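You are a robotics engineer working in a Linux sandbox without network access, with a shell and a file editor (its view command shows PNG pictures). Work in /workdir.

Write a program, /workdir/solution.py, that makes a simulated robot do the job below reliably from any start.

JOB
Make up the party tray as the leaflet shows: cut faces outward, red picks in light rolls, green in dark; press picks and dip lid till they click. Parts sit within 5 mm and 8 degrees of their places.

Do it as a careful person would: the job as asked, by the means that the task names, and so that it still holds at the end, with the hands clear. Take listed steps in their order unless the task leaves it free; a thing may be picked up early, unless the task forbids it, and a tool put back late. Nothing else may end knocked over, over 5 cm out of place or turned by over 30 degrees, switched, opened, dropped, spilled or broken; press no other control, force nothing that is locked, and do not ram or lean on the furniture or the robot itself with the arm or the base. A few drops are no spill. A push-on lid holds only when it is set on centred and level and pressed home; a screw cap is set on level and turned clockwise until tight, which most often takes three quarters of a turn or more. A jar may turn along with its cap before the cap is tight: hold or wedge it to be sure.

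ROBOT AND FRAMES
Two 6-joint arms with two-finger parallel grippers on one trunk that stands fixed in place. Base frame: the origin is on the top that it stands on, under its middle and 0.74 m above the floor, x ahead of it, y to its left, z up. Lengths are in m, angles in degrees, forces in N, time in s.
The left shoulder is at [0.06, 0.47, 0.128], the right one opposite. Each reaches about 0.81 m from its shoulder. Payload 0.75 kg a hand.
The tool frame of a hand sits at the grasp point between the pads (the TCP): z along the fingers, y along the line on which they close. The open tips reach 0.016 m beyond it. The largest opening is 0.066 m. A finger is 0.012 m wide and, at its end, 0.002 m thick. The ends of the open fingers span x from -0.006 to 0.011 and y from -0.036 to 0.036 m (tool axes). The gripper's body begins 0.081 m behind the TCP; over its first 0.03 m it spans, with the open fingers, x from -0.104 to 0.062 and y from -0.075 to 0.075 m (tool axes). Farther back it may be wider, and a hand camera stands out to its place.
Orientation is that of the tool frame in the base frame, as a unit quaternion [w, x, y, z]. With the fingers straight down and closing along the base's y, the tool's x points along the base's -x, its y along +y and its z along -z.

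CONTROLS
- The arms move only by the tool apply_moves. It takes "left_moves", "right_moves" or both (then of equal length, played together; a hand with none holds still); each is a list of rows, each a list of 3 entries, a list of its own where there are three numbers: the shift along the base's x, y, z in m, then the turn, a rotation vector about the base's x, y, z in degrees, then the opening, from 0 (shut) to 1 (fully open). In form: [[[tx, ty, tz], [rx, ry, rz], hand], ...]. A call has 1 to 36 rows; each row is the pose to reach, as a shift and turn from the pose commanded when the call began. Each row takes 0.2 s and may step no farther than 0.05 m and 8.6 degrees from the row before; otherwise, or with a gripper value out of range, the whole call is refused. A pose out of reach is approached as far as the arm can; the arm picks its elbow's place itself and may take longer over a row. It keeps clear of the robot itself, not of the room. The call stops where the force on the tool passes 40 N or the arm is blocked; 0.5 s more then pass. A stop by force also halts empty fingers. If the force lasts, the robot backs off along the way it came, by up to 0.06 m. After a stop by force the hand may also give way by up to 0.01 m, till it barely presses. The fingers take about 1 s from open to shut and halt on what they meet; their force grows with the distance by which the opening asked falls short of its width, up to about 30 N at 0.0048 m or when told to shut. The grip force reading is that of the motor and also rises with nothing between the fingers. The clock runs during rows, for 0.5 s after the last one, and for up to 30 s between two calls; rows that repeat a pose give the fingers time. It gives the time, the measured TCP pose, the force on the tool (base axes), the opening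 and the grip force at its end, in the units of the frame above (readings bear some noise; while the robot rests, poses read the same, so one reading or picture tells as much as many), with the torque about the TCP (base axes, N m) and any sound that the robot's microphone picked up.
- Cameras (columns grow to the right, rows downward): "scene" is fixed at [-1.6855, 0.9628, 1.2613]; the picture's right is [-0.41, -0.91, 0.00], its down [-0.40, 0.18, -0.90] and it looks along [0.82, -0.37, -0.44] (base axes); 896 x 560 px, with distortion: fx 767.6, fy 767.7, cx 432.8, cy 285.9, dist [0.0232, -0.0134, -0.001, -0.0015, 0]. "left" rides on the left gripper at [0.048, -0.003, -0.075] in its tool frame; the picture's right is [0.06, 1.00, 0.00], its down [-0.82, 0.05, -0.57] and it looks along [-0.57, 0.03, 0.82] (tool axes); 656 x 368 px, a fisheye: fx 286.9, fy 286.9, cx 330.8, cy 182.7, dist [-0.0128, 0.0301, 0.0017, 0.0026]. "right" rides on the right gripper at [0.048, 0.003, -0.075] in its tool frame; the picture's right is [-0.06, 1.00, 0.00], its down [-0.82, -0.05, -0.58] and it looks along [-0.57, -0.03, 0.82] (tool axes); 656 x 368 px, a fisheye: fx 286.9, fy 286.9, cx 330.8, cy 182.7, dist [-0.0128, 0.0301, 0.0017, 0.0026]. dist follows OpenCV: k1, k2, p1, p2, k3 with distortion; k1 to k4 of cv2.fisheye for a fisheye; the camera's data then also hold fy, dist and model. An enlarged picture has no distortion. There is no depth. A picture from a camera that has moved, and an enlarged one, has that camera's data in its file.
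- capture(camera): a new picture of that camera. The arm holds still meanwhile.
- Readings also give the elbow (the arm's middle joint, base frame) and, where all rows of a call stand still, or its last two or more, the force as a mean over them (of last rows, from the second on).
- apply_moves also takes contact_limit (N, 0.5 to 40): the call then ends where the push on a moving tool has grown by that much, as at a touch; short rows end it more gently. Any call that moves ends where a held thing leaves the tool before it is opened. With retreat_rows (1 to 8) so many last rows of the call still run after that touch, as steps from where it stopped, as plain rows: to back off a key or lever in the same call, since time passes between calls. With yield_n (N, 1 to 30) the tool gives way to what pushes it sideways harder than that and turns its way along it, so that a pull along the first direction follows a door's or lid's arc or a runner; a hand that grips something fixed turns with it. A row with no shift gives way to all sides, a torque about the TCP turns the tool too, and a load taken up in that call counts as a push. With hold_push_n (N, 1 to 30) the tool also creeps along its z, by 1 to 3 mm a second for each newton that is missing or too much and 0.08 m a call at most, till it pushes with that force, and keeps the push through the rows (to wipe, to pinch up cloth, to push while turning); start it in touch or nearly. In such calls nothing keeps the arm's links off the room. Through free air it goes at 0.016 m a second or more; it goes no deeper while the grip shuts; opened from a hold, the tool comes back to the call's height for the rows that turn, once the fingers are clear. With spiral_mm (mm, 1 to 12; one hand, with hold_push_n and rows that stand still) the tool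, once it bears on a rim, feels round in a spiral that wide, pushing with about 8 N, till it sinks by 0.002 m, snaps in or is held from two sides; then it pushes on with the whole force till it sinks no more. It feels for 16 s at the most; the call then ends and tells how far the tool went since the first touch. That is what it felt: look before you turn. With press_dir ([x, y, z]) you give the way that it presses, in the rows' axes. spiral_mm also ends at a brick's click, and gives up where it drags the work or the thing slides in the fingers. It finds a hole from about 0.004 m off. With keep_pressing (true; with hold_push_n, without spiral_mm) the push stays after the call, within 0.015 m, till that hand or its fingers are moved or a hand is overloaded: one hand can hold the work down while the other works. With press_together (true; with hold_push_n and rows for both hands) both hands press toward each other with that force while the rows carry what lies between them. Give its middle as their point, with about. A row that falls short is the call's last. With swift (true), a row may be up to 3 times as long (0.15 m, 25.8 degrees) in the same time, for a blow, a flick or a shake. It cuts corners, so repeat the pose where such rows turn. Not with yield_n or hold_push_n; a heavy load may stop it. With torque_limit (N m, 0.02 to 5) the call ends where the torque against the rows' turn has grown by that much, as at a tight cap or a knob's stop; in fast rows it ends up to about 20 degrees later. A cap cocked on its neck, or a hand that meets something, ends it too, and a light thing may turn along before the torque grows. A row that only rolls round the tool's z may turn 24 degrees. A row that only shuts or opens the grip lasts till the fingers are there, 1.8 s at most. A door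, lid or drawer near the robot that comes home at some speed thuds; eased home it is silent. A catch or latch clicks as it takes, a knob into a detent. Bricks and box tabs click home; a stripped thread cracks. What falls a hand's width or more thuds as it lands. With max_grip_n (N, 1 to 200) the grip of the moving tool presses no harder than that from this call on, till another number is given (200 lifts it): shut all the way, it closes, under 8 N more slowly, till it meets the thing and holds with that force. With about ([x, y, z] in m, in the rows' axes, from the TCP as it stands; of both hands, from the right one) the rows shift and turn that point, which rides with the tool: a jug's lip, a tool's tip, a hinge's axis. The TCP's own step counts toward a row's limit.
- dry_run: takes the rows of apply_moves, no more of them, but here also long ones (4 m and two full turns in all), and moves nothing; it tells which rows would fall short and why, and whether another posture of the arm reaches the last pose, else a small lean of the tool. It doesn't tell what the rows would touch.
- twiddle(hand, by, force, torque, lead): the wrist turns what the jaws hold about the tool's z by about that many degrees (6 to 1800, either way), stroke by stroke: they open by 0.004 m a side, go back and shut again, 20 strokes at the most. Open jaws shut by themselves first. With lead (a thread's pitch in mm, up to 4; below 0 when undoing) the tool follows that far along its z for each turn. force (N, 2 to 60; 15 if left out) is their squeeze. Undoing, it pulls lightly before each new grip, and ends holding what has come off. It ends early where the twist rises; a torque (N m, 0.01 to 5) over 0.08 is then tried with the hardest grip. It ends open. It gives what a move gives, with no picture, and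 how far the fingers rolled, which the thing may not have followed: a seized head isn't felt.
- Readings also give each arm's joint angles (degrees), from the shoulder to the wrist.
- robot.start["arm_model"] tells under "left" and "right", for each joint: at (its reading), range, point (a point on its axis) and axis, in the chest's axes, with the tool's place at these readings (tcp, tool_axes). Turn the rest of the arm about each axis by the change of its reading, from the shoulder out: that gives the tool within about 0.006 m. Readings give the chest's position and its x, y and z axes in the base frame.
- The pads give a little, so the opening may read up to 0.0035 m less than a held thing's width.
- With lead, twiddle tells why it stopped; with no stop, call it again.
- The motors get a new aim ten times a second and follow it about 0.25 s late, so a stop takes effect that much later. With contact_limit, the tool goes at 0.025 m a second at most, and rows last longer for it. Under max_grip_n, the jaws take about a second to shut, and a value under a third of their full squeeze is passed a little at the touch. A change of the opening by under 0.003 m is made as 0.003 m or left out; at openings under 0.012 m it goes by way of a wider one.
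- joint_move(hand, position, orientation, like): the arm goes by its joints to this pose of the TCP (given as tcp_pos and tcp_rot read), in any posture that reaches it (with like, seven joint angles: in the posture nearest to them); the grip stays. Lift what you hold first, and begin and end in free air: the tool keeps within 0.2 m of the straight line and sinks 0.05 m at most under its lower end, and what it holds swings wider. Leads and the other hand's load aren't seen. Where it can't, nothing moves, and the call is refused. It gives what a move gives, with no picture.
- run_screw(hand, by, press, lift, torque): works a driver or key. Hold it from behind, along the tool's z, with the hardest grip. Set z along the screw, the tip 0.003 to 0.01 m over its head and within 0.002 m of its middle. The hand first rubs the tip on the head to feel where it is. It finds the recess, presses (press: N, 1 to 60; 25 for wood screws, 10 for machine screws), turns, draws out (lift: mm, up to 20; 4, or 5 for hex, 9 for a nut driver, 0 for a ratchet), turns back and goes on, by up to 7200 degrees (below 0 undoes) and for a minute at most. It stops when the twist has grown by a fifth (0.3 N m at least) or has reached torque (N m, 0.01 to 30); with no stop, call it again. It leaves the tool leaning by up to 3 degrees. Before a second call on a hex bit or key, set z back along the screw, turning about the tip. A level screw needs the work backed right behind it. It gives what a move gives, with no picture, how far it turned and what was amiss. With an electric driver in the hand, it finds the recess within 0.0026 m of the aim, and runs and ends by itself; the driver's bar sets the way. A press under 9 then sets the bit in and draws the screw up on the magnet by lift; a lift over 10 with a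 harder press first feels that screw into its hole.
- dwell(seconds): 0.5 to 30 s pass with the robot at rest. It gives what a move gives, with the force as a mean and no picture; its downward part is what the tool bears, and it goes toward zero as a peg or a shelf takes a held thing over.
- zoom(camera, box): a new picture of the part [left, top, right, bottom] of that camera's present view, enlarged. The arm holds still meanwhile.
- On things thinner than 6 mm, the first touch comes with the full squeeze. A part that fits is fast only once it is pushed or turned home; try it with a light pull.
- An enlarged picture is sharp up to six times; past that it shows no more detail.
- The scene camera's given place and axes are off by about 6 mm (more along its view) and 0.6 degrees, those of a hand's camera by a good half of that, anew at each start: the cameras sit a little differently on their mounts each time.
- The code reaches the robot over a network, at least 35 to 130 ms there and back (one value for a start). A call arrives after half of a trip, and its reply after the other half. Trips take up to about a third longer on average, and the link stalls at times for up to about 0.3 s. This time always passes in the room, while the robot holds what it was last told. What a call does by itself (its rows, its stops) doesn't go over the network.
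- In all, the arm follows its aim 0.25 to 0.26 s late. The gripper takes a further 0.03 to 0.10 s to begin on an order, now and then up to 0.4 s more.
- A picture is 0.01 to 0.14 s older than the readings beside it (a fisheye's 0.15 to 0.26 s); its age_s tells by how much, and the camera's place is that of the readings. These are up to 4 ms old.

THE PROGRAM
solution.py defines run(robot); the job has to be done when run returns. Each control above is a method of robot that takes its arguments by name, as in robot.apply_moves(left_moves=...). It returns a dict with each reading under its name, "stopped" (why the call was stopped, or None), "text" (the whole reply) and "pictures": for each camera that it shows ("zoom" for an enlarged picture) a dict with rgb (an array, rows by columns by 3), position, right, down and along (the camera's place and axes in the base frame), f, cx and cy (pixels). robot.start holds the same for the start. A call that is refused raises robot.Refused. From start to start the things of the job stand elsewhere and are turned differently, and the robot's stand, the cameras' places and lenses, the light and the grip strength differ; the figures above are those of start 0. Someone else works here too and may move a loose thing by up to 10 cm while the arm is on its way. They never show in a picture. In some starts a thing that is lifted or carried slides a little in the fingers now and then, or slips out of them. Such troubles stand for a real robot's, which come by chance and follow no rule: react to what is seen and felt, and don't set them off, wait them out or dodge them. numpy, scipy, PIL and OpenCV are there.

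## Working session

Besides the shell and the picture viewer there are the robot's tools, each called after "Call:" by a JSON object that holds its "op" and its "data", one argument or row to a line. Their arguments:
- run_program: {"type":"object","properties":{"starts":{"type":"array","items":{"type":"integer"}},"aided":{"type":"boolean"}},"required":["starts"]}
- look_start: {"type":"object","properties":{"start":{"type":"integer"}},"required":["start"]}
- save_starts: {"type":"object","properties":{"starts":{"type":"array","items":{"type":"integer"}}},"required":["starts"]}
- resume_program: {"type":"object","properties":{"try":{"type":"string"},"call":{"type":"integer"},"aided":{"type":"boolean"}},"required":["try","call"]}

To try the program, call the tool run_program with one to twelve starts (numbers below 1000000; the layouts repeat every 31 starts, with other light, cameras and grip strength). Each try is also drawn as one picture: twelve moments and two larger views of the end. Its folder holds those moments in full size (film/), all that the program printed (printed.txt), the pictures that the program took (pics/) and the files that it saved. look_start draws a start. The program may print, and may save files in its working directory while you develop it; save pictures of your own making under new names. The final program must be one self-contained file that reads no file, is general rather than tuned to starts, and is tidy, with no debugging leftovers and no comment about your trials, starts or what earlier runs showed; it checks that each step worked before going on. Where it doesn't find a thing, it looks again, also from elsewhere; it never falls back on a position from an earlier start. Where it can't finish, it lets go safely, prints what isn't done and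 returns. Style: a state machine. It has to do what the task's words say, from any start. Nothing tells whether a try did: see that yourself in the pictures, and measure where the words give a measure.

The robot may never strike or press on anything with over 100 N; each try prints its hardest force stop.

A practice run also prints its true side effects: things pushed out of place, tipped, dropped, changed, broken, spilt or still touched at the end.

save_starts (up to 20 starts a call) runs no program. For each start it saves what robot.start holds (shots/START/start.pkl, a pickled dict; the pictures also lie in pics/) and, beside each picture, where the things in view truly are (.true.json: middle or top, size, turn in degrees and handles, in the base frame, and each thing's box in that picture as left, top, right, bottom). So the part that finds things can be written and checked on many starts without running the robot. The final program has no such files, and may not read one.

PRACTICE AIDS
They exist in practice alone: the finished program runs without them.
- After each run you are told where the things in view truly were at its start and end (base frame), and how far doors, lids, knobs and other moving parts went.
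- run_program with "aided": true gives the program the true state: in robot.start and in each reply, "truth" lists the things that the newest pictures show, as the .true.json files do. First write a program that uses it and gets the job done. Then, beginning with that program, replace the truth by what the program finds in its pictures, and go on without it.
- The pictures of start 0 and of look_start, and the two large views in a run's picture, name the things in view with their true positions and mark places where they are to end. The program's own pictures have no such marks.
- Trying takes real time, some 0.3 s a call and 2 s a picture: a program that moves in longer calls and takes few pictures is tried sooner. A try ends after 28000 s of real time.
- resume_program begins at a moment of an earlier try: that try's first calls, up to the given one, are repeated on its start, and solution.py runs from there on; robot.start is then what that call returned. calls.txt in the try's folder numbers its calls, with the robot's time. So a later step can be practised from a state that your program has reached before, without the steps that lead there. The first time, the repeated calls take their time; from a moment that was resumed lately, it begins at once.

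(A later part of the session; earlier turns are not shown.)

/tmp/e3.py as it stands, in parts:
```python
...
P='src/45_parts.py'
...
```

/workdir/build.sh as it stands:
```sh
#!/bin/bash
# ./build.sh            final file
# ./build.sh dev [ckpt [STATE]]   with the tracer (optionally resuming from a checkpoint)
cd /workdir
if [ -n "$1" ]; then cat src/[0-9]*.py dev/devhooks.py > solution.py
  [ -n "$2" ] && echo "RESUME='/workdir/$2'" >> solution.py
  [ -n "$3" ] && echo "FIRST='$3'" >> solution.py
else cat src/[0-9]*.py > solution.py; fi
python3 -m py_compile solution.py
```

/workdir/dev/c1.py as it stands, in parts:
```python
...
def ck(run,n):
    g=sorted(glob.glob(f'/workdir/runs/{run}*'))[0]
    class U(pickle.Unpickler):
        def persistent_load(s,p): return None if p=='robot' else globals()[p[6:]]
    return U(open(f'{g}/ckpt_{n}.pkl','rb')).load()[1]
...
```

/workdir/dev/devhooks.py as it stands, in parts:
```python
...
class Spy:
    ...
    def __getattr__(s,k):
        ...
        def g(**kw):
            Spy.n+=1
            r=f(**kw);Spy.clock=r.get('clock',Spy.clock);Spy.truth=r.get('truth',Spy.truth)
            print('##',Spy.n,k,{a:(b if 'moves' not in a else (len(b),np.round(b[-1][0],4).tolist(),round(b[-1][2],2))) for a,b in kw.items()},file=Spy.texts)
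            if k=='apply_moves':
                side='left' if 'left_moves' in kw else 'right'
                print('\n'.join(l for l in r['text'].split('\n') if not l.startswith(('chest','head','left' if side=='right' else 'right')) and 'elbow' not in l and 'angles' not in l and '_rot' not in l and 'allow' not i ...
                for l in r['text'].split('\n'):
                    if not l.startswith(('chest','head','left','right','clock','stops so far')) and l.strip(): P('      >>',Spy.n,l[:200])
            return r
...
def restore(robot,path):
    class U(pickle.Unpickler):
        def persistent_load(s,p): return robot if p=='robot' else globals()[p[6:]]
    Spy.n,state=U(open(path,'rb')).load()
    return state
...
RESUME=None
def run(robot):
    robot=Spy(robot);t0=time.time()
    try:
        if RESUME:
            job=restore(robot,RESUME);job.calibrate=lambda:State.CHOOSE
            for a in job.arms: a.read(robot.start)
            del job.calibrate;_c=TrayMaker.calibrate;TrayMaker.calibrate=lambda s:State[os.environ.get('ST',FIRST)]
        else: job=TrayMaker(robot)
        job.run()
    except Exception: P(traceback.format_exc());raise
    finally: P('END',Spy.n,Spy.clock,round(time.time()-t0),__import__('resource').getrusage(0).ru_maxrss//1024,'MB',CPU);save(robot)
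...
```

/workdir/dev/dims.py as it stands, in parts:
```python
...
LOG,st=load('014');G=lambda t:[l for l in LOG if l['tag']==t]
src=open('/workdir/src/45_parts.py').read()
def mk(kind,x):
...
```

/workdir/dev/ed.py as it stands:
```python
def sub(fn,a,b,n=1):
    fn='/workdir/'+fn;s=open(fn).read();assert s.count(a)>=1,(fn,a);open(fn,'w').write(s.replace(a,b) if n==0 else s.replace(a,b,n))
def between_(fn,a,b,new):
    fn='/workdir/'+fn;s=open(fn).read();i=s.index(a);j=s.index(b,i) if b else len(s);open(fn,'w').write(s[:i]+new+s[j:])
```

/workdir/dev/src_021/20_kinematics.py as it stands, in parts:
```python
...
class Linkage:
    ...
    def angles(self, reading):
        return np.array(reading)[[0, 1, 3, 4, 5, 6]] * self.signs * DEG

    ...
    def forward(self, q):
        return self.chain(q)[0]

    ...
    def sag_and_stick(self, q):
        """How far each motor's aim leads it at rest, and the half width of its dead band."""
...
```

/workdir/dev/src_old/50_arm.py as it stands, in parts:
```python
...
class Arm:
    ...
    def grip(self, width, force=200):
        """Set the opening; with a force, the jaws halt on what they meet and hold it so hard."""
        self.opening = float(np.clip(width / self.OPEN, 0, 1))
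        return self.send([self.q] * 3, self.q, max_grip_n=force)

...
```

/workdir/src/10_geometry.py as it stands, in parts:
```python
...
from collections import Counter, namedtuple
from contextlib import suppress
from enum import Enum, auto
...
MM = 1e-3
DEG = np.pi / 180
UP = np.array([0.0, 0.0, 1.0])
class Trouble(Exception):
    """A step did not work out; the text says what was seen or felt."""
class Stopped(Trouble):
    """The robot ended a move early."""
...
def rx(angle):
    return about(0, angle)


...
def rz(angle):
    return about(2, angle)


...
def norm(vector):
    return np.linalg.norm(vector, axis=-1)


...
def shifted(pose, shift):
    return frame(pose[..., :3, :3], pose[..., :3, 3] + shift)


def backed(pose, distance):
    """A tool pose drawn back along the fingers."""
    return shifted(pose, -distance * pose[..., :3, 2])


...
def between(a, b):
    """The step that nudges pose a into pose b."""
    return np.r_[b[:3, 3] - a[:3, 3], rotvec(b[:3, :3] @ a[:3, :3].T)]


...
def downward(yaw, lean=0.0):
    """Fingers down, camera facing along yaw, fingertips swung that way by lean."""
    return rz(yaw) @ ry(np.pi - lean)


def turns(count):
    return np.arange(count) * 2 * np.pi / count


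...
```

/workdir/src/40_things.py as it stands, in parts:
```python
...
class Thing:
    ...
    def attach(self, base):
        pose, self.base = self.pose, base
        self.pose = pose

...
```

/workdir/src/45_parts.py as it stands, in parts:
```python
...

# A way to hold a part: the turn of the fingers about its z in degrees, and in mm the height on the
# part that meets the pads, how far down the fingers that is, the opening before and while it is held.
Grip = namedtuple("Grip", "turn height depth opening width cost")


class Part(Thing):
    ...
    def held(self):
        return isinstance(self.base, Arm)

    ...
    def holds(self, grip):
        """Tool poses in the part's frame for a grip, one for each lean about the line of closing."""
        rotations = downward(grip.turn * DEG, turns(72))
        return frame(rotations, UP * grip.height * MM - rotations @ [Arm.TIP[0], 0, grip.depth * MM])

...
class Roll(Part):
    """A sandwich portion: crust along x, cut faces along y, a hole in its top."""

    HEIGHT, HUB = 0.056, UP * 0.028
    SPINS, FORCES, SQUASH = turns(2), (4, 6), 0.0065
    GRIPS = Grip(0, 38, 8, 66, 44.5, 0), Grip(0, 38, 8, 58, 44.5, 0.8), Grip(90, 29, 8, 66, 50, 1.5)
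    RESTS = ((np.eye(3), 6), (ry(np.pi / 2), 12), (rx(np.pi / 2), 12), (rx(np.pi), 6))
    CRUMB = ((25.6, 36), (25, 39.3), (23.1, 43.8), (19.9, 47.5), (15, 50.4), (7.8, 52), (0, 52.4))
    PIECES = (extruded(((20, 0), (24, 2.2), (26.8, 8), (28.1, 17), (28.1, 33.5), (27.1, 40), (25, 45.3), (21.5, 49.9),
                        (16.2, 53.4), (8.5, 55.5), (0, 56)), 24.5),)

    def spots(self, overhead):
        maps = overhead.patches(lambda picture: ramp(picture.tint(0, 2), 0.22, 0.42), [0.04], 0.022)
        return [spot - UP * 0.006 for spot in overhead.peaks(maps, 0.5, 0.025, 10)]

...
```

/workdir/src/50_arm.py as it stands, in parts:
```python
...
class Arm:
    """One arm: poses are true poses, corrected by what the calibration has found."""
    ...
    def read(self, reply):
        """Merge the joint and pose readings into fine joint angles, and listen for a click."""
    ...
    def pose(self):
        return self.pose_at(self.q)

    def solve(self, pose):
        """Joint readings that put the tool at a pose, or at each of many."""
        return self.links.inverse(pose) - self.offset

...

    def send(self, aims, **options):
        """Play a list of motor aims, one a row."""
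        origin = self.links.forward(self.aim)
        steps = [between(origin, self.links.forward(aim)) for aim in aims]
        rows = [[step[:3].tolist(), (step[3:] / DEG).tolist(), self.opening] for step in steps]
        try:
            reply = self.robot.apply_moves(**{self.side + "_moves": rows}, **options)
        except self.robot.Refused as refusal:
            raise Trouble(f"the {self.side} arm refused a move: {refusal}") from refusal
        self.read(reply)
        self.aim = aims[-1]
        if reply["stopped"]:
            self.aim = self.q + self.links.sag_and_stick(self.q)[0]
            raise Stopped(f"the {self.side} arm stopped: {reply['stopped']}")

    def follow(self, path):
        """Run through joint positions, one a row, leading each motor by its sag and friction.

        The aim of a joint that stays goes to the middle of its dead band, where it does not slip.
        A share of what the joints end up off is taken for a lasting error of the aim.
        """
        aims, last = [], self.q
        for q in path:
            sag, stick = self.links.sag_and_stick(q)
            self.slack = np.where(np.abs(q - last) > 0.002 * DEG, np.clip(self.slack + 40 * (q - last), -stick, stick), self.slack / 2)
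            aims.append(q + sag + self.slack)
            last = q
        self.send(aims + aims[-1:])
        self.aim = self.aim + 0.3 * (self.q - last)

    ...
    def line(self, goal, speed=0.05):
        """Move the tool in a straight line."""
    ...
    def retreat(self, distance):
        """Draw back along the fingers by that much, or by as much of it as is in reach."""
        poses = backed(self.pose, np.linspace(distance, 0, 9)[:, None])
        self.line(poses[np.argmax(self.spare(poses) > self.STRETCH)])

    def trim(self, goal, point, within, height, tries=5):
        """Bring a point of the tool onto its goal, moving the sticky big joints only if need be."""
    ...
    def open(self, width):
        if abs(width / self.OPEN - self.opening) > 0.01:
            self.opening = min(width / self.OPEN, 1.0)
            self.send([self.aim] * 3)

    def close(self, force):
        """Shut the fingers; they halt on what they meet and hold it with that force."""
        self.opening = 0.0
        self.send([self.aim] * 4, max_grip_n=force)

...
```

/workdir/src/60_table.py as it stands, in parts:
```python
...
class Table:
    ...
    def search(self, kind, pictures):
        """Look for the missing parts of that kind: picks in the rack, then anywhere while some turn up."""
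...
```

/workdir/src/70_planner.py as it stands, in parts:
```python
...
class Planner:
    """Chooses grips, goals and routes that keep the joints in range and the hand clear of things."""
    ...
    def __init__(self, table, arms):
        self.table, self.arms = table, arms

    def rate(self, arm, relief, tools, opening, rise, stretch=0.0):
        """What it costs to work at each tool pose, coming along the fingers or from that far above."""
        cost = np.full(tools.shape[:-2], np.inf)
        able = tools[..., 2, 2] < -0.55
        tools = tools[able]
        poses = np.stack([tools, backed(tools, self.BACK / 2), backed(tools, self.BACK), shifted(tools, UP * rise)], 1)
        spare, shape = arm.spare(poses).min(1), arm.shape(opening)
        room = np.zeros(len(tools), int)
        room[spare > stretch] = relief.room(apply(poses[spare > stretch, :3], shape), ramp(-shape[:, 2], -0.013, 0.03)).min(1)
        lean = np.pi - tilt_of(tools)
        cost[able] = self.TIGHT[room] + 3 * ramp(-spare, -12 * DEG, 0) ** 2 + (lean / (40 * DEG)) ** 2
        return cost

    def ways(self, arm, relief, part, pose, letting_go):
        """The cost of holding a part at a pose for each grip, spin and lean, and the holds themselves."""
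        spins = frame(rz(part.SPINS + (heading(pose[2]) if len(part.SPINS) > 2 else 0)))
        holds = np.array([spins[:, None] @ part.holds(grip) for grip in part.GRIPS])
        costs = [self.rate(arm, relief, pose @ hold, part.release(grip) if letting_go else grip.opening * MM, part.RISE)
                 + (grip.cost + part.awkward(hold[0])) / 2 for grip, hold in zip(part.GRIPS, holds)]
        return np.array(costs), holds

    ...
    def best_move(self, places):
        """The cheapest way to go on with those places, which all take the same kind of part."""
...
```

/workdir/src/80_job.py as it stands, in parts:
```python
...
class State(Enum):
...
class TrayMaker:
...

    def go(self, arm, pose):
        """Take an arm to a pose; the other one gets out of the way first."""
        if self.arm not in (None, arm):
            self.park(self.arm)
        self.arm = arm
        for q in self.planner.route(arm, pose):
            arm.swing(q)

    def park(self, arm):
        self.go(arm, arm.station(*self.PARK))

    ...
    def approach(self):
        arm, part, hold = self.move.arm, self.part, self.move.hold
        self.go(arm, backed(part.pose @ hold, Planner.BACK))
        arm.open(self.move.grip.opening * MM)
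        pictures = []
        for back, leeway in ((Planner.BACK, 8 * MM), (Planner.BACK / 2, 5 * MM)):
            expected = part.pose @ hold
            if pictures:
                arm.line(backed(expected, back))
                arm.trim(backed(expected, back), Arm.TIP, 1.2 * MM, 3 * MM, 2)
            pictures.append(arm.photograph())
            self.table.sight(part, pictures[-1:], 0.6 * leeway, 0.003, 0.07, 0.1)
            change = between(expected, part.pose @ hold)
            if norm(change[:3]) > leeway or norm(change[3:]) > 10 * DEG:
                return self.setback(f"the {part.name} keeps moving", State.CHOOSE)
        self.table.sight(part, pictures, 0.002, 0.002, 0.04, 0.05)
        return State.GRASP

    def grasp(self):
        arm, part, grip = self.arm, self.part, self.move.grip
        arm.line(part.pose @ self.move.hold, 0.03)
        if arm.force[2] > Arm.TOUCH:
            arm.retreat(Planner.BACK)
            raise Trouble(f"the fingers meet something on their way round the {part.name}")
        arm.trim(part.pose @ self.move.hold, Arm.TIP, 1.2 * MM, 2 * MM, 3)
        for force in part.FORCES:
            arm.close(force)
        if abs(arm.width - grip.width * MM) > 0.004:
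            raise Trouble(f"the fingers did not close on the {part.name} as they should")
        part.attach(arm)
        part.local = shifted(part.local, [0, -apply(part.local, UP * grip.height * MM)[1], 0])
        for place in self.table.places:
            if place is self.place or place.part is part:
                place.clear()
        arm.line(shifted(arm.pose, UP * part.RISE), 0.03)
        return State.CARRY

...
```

View /workdir/v/a.png

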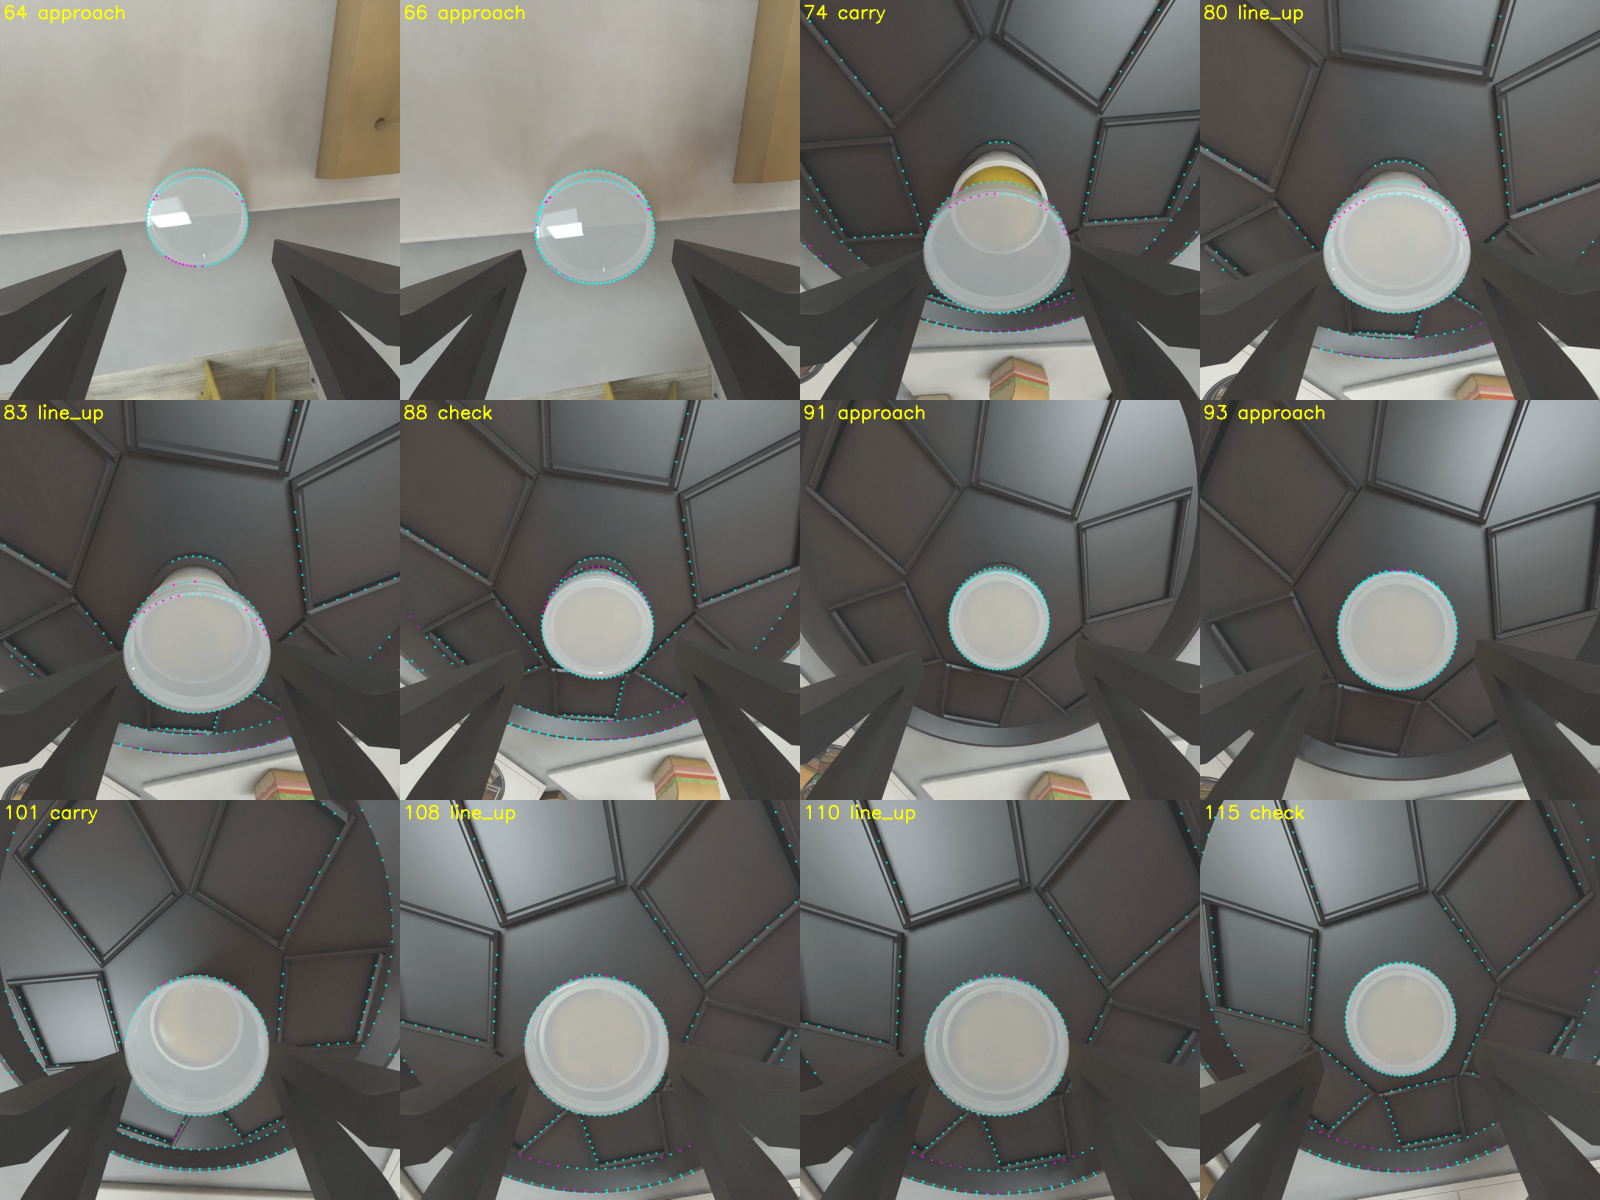

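```bash
cd /workdir && sed -n 1,45p src/10_geometry.py && python3 - <<'E'
exec(open('/workdir/dev/ed.py').read())
between_('src/50_arm.py','    def send(self','    def follow(self','''    def moves(self, aims):
        """The rows that play a list of motor aims."""
        origin = self.links.forward(self.aim)
        steps = [between(origin, self.links.forward(aim)) for aim in aims]
        return {self.side + "_moves": [[step[:3].tolist(), (step[3:] / DEG).tolist(), self.opening] for step in steps]}

    def allows(self, pose):
        """Whether the robot, which keeps clear of its own body, would let the tool come down to a pose."""
        aims = [*np.linspace(self.q, self.solve(backed(pose, 0.05)), 24), self.solve(shifted(pose, -UP * 0.004))]
        with suppress(self.robot.Refused):
            return not re.search(rf"\\b{len(aims)} \\(.*would meet", self.robot.dry_run(**self.moves(aims))["text"])
        return True

    def send(self, aims, **options):
        """Play a list of motor aims, one a row."""
        try:
            reply = self.robot.apply_moves(**self.moves(aims), **options)
        except self.robot.Refused as refusal:
            raise Trouble(f"the {self.side} arm refused a move: {refusal}") from refusal
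        self.read(reply)
        self.aim = aims[-1]
        if reply["stopped"] or "out of reach" in reply["text"]:
            self.aim = self.q + self.links.sag_and_stick(self.q)[0]
            raise Stopped(f"the {self.side} arm stopped: {reply['stopped'] or 'out of reach'}")

''')
sub('src/45_parts.py','''# A way to hold a part: the turn of the fingers about its z in degrees, and in mm the height on the
# part that meets the pads, how far down the fingers that is, the opening before and while it is held.
Grip = namedtuple("Grip", "turn height depth opening width cost")''','''# A way to hold a part: the turn of the fingers about its z in degrees, and in mm the height on the
# part that meets the pads, how far down the fingers that is, the opening before and while it is held.
# Fingers that come at a cant to the part's faces pull it square as they close.
Grip = namedtuple("Grip", "turn height depth opening width cost cant", defaults=[0])''')
sub('src/45_parts.py','rotations = downward(grip.turn * DEG, turns(72))','rotations = rz(grip.turn * DEG) @ rx(grip.cant * DEG) @ downward(0, turns(72))')
sub('src/45_parts.py','''    GRIPS = Grip(0, 38, 8, 66, 44.5, 0), Grip(0, 38, 8, 58, 44.5, 0.8), Grip(90, 29, 8, 66, 50, 1.5)
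''','''    GRIPS = (Grip(0, 38, 8, 66, 44.5, 0), Grip(0, 38, 8, 58, 44.5, 0.8), Grip(90, 29, 8, 66, 50, 1.5),
             Grip(0, 36, 8, 66, 45.5, 6, 11), Grip(0, 36, 8, 66, 45.5, 6, -11))
''')
sub('src/70_planner.py','''        holds = np.array([spins[:, None] @ part.holds(grip) for grip in part.GRIPS])
''','''        holds = np.array([spins[:, None] @ part.holds(grip._replace(cant=0) if letting_go else grip) for grip in part.GRIPS])
''')
sub('src/70_planner.py','''        self.table, self.arms = table, arms
''','''        self.table, self.arms = table, arms
        self.barred = []

    @contextmanager
    def trying(self, tool):
        """A tool pose that leads to trouble is not chosen again."""
        try:
            yield
        except Trouble:
            self.barred.append(tool)
            raise
''')
sub('src/70_planner.py','''        able = tools[..., 2, 2] < -0.55
''','''        able = tools[..., 2, 2] < -0.55
        for tool in self.barred:
            alike = (tools[..., :3, :3] * tool[:3, :3]).sum((-1, -2)) > 1 + 2 * np.cos(7 * DEG)
            able &= ~alike | (norm(tools[..., :3, 3] - tool[:3, 3]) > 0.01)
''')
sub('src/80_job.py','''    def go(self, arm, pose):
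        """Take an arm to a pose; the other one gets out of the way first."""
        if self.arm not in (None, arm):
            self.park(self.arm)
        self.arm = arm
        for''','''    def make_way(self, arm):
        """It is that arm's turn: the other one gets out of the way."""
        if self.arm not in (None, arm):
            self.park(self.arm)
        self.arm = arm

    def go(self, arm, pose):
        self.make_way(arm)
        for''')
sub('src/80_job.py','''        self.go(arm, backed(part.pose @ hold, Planner.BACK))
        arm.open(self.move.grip.opening * MM)
''','''        self.make_way(arm)
        if not arm.allows(part.pose @ hold):
            self.planner.barred.append(part.pose @ hold)
            return State.CHOOSE
        self.go(arm, backed(part.pose @ hold, Planner.BACK))
        arm.open(self.move.grip.opening * MM)
''')
between_('src/80_job.py','''        arm, part, grip = self.arm, self.part, self.move.grip
''','        part.attach(arm)','''        arm, part, grip = self.arm, self.part, self.move.grip
        tool = part.pose @ self.move.hold
        with self.planner.trying(tool):
            arm.line(tool, 0.03)
            if arm.force[2] > Arm.TOUCH:
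                arm.retreat(Planner.BACK)
                raise Trouble(f"the fingers meet something on their way round the {part.name}")
            arm.trim(tool, Arm.TIP, 1.2 * MM, 2 * MM, 3)
            for force in part.FORCES:
                arm.close(force)
            if abs(arm.width - grip.width * MM) > 0.004:
                raise Trouble(f"the fingers did not close on the {part.name} as they should")
''')
sub('src/10_geometry.py','from contextlib import suppress','from contextlib import contextmanager, suppress')
E
python3 - <<'E'
exec(open('/workdir/dev/c1.py').read())
job=ck('024_start50',288);T=job.table;P=job.planner;P.barred=[]
m=P.best_move([p for p in T.places if not p.done and p.name=='dark roll']);print(m.cost,m.arm.side,m.grip,m.place,m.rest,(m.part.pose@m.hold).round(3))
E
```

```text
"""Make up the party tray: dip, lid, light rolls, dark rolls, red picks, green picks.

The hand cameras survey the table and calibrate the arms against the platter. Every part is then
found by fitting its shape to the edges in the pictures, looked at again before it is gripped,
lined up over its place by sight and checked once it has been let go. Lengths are in metres and
angles in radians unless a factor MM or DEG says otherwise.
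"""

import re
import time
from collections import Counter, namedtuple
from contextlib import suppress
from enum import Enum, auto
from functools import cached_property
from itertools import product

import cv2
import numpy as np
from scipy.optimize import least_squares
from scipy.spatial import ConvexHull
from scipy.spatial.transform import Rotation

MM = 1e-3
DEG = np.pi / 180
UP = np.array([0.0, 0.0, 1.0])


class Trouble(Exception):
    """A step did not work out; the text says what was seen or felt."""


class Stopped(Trouble):
    """The robot ended a move early."""


# ---------------------------------------------------------------- geometry

def about(axis, angle):
    """Rotation matrices about the x, y or z axis, for an angle or an array of angles."""
    matrix = np.zeros(np.shape(angle) + (3, 3))
    a, b = (axis + 1) % 3, (axis + 2) % 3
    matrix[..., axis, axis] = 1
    matrix[..., a, a] = matrix[..., b, b] = np.cos(angle)
    matrix[..., b, a] = np.sin(angle)
    matrix[..., a, b] = -np.sin(angle)
7.745134750603725 left Grip(turn=0, height=36, depth=8, opening=66, width=45.5, cost=6, cant=-11) <__main__.Place object at 0x7f09fc77b0b0> None [[-0.223 -0.966  0.13   0.643]
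 [-0.896  0.15  -0.418  0.249]
 [ 0.384 -0.21  -0.899  0.038]
 [ 0.     0.     0.     1.   ]]
```

```bash
cd /workdir && python3 - <<'E'
exec(open('/workdir/dev/ed.py').read())
sub('dev/devhooks.py',"            job=restore(robot,RESUME);job.calibrate=lambda:State.CHOOSE\n","""            def gap(path):
                j=restore(robot,path);return sum(np.abs(a.links.angles(robot.start[a.side+'_joint angles'])-a.q).sum() for a in j.arms)
            job=restore(robot,min(('/workdir/'+p for p in RESUME.split(',')),key=gap));job.calibrate=lambda:State.CHOOSE
            job.planner.__dict__.setdefault('barred',[])
""")
sub('dev/devhooks.py',"            if k=='apply_moves':\n","            if k=='dry_run' and 'short' in r['text']: P('      >> dry',r['text'][:110])\n            if k=='apply_moves':\n")
sub('dev/devhooks.py',"if not l.startswith(('chest','head','left','right','clock','stops so far'))","if not l.startswith(('chest','head','left_','right_','clock','stops so far'))")
sub('dev/devhooks.py',"if 'moves' not in a else","if 'moves' not in a else")
sub('build.sh',"RESUME='/workdir/$2'","RESUME='$2'")
E
./build.sh dev runs/024_start38/ckpt_152.pkl,runs/024_start50/ckpt_288.pkl
```

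```text
(no output)
```

Call:
{"op": "resume_program", "data": {
  "try": "024_start38",
  "call": 152
}}

```text
start 38: the program ran to its end; ended at 1112 s after 389 calls; force stops 0; side effects: none; picture: runs/028_start38/film.png
truly, at the start (base frame, m): party platter middle [0.378, -0.006, 0.008], turned -87.0 degrees; ham hoagie portion middle [0.335, 0.368, 0.038], turned 80.0 degrees; turkey hoagie portion middle [0.256, 0.463, 0.035], turned 44.0 degrees; ham hoagie portion middle [0.569, 0.353, 0.028], turned 72.0 degrees; turkey hoagie portion middle [0.541, 0.261, 0.036], turned -61.0 degrees; ham hoagie portion middle [0.168, 0.352, 0.028], turned -139.0 degrees; turkey hoagie portion middle [0.499, 0.469, 0.034], turned -52.0 degrees; honey mustard dip middle [0.312, -0.221, 0.03], turned 178.0 degrees; bead pick middle [0.485, -0.221, 0.046], turned -90.0 degrees; bead pick middle [0.485, -0.263, 0.046], turned -90.0 degrees; bead pick middle [0.485, -0.347, 0.046], turned -90.0 degrees; bead pick middle [0.485, -0.305, 0.046], turned -90.0 degrees; bead pick middle [0.485, -0.389, 0.046], turned -90.0 degrees; bead pick middle [0.485, -0.431, 0.046], turned -90.0 degrees; dip lid middle [0.631, -0.333, 0.005], turned -95.0 degrees; cutting board middle [0.37, 0.305, 0.005], turned -90.0 degrees
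truly, at the end (base frame, m): party platter middle [0.378, -0.006, 0.008], turned -87.0 degrees; ham hoagie portion middle [0.417, 0.071, 0.032], turned -27.0 degrees; turkey hoagie portion middle [0.34, -0.088, 0.032], turned -27.0 degrees; ham hoagie portion middle [0.291, -0.012, 0.032], turned -86.0 degrees; turkey hoagie portion middle [0.465, -0.002, 0.032], turned -86.0 degrees; ham hoagie portion middle [0.429, -0.078, 0.032], turned -146.0 degrees; turkey hoagie portion middle [0.329, 0.066, 0.032], turned 33.0 degrees; honey mustard dip middle [0.379, -0.005, 0.024], turned -39.0 degrees; bead pick middle [0.429, -0.078, 0.066], turned 31.0 degrees; bead pick middle [0.329, 0.066, 0.066], turned 63.0 degrees; bead pick middle [0.291, -0.012, 0.066], turned -8.0 degrees; bead pick middle [0.34, -0.088, 0.066], turned 173.0 degrees; bead pick middle [0.417, 0.071, 0.066], turned 92.0 degrees; bead pick middle [0.465, -0.002, 0.066], turned 64.0 degrees; dip lid middle [0.379, -0.005, 0.042], turned -81.0 degrees; cutting board middle [0.37, -0.325, 0.016], turned -90.0 degrees
```

Call:
{"op": "resume_program", "data": {
  "try": "024_start50",
  "call": 288
}}

```text
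start 50: the program ran to its end; ended at 1036 s after 216 calls; force stops 0; side effects: none; picture: runs/029_start50/film.png
truly, at the start (base frame, m): party platter middle [0.372, -0.026, 0.008], turned -89.0 degrees; ham hoagie portion middle [0.494, 0.309, 0.038], turned 1.0 degrees; turkey hoagie portion middle [0.29, 0.398, 0.038], turned 174.0 degrees; ham hoagie portion middle [0.47, 0.424, 0.038], turned -109.0 degrees; turkey hoagie portion middle [0.177, 0.317, 0.028], turned 170.0 degrees; ham hoagie portion middle [0.362, 0.21, 0.038], turned 54.0 degrees; turkey hoagie portion middle [0.577, 0.246, 0.028], turned 79.0 degrees; honey mustard dip middle [0.197, -0.391, 0.03], turned 51.0 degrees; bead pick middle [0.471, -0.265, 0.046], turned -99.0 degrees; bead pick middle [0.465, -0.306, 0.046], turned -99.0 degrees; bead pick middle [0.452, -0.389, 0.046], turned -99.0 degrees; bead pick middle [0.459, -0.348, 0.046], turned -99.0 degrees; bead pick middle [0.446, -0.431, 0.046], turned -99.0 degrees; dip lid middle [0.353, -0.497, 0.014], turned -62.0 degrees; cutting board middle [0.342, -0.35, 0.016], turned -99.0 degrees; cutting board middle [0.37, 0.305, 0.005], turned -90.0 degrees
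truly, at the end (base frame, m): party platter middle [0.372, -0.026, 0.008], turned -89.0 degrees; ham hoagie portion middle [0.416, -0.102, 0.032], turned -150.0 degrees; turkey hoagie portion middle [0.33, -0.102, 0.032], turned 150.0 degrees; ham hoagie portion middle [0.283, -0.028, 0.032], turned 90.0 degrees; turkey hoagie portion middle [0.326, 0.048, 0.032], turned 31.0 degrees; ham hoagie portion middle [0.416, 0.049, 0.032], turned -29.0 degrees; turkey hoagie portion middle [0.461, -0.026, 0.032], turned 91.0 degrees; honey mustard dip middle [0.371, -0.024, 0.024], turned 112.0 degrees; bead pick middle [0.416, -0.102, 0.066], turned 11.0 degrees; bead pick middle [0.461, -0.026, 0.066], turned 32.0 degrees; bead pick middle [0.283, -0.028, 0.066], turned 52.0 degrees; bead pick middle [0.326, 0.048, 0.066], turned 70.0 degrees; bead pick middle [0.416, 0.049, 0.066], turned 11.0 degrees; bead pick middle [0.33, -0.102, 0.066], turned 72.0 degrees; dip lid middle [0.371, -0.024, 0.042], turned 17.0 degrees; cutting board middle [0.341, -0.35, 0.016], turned -99.0 degrees
```

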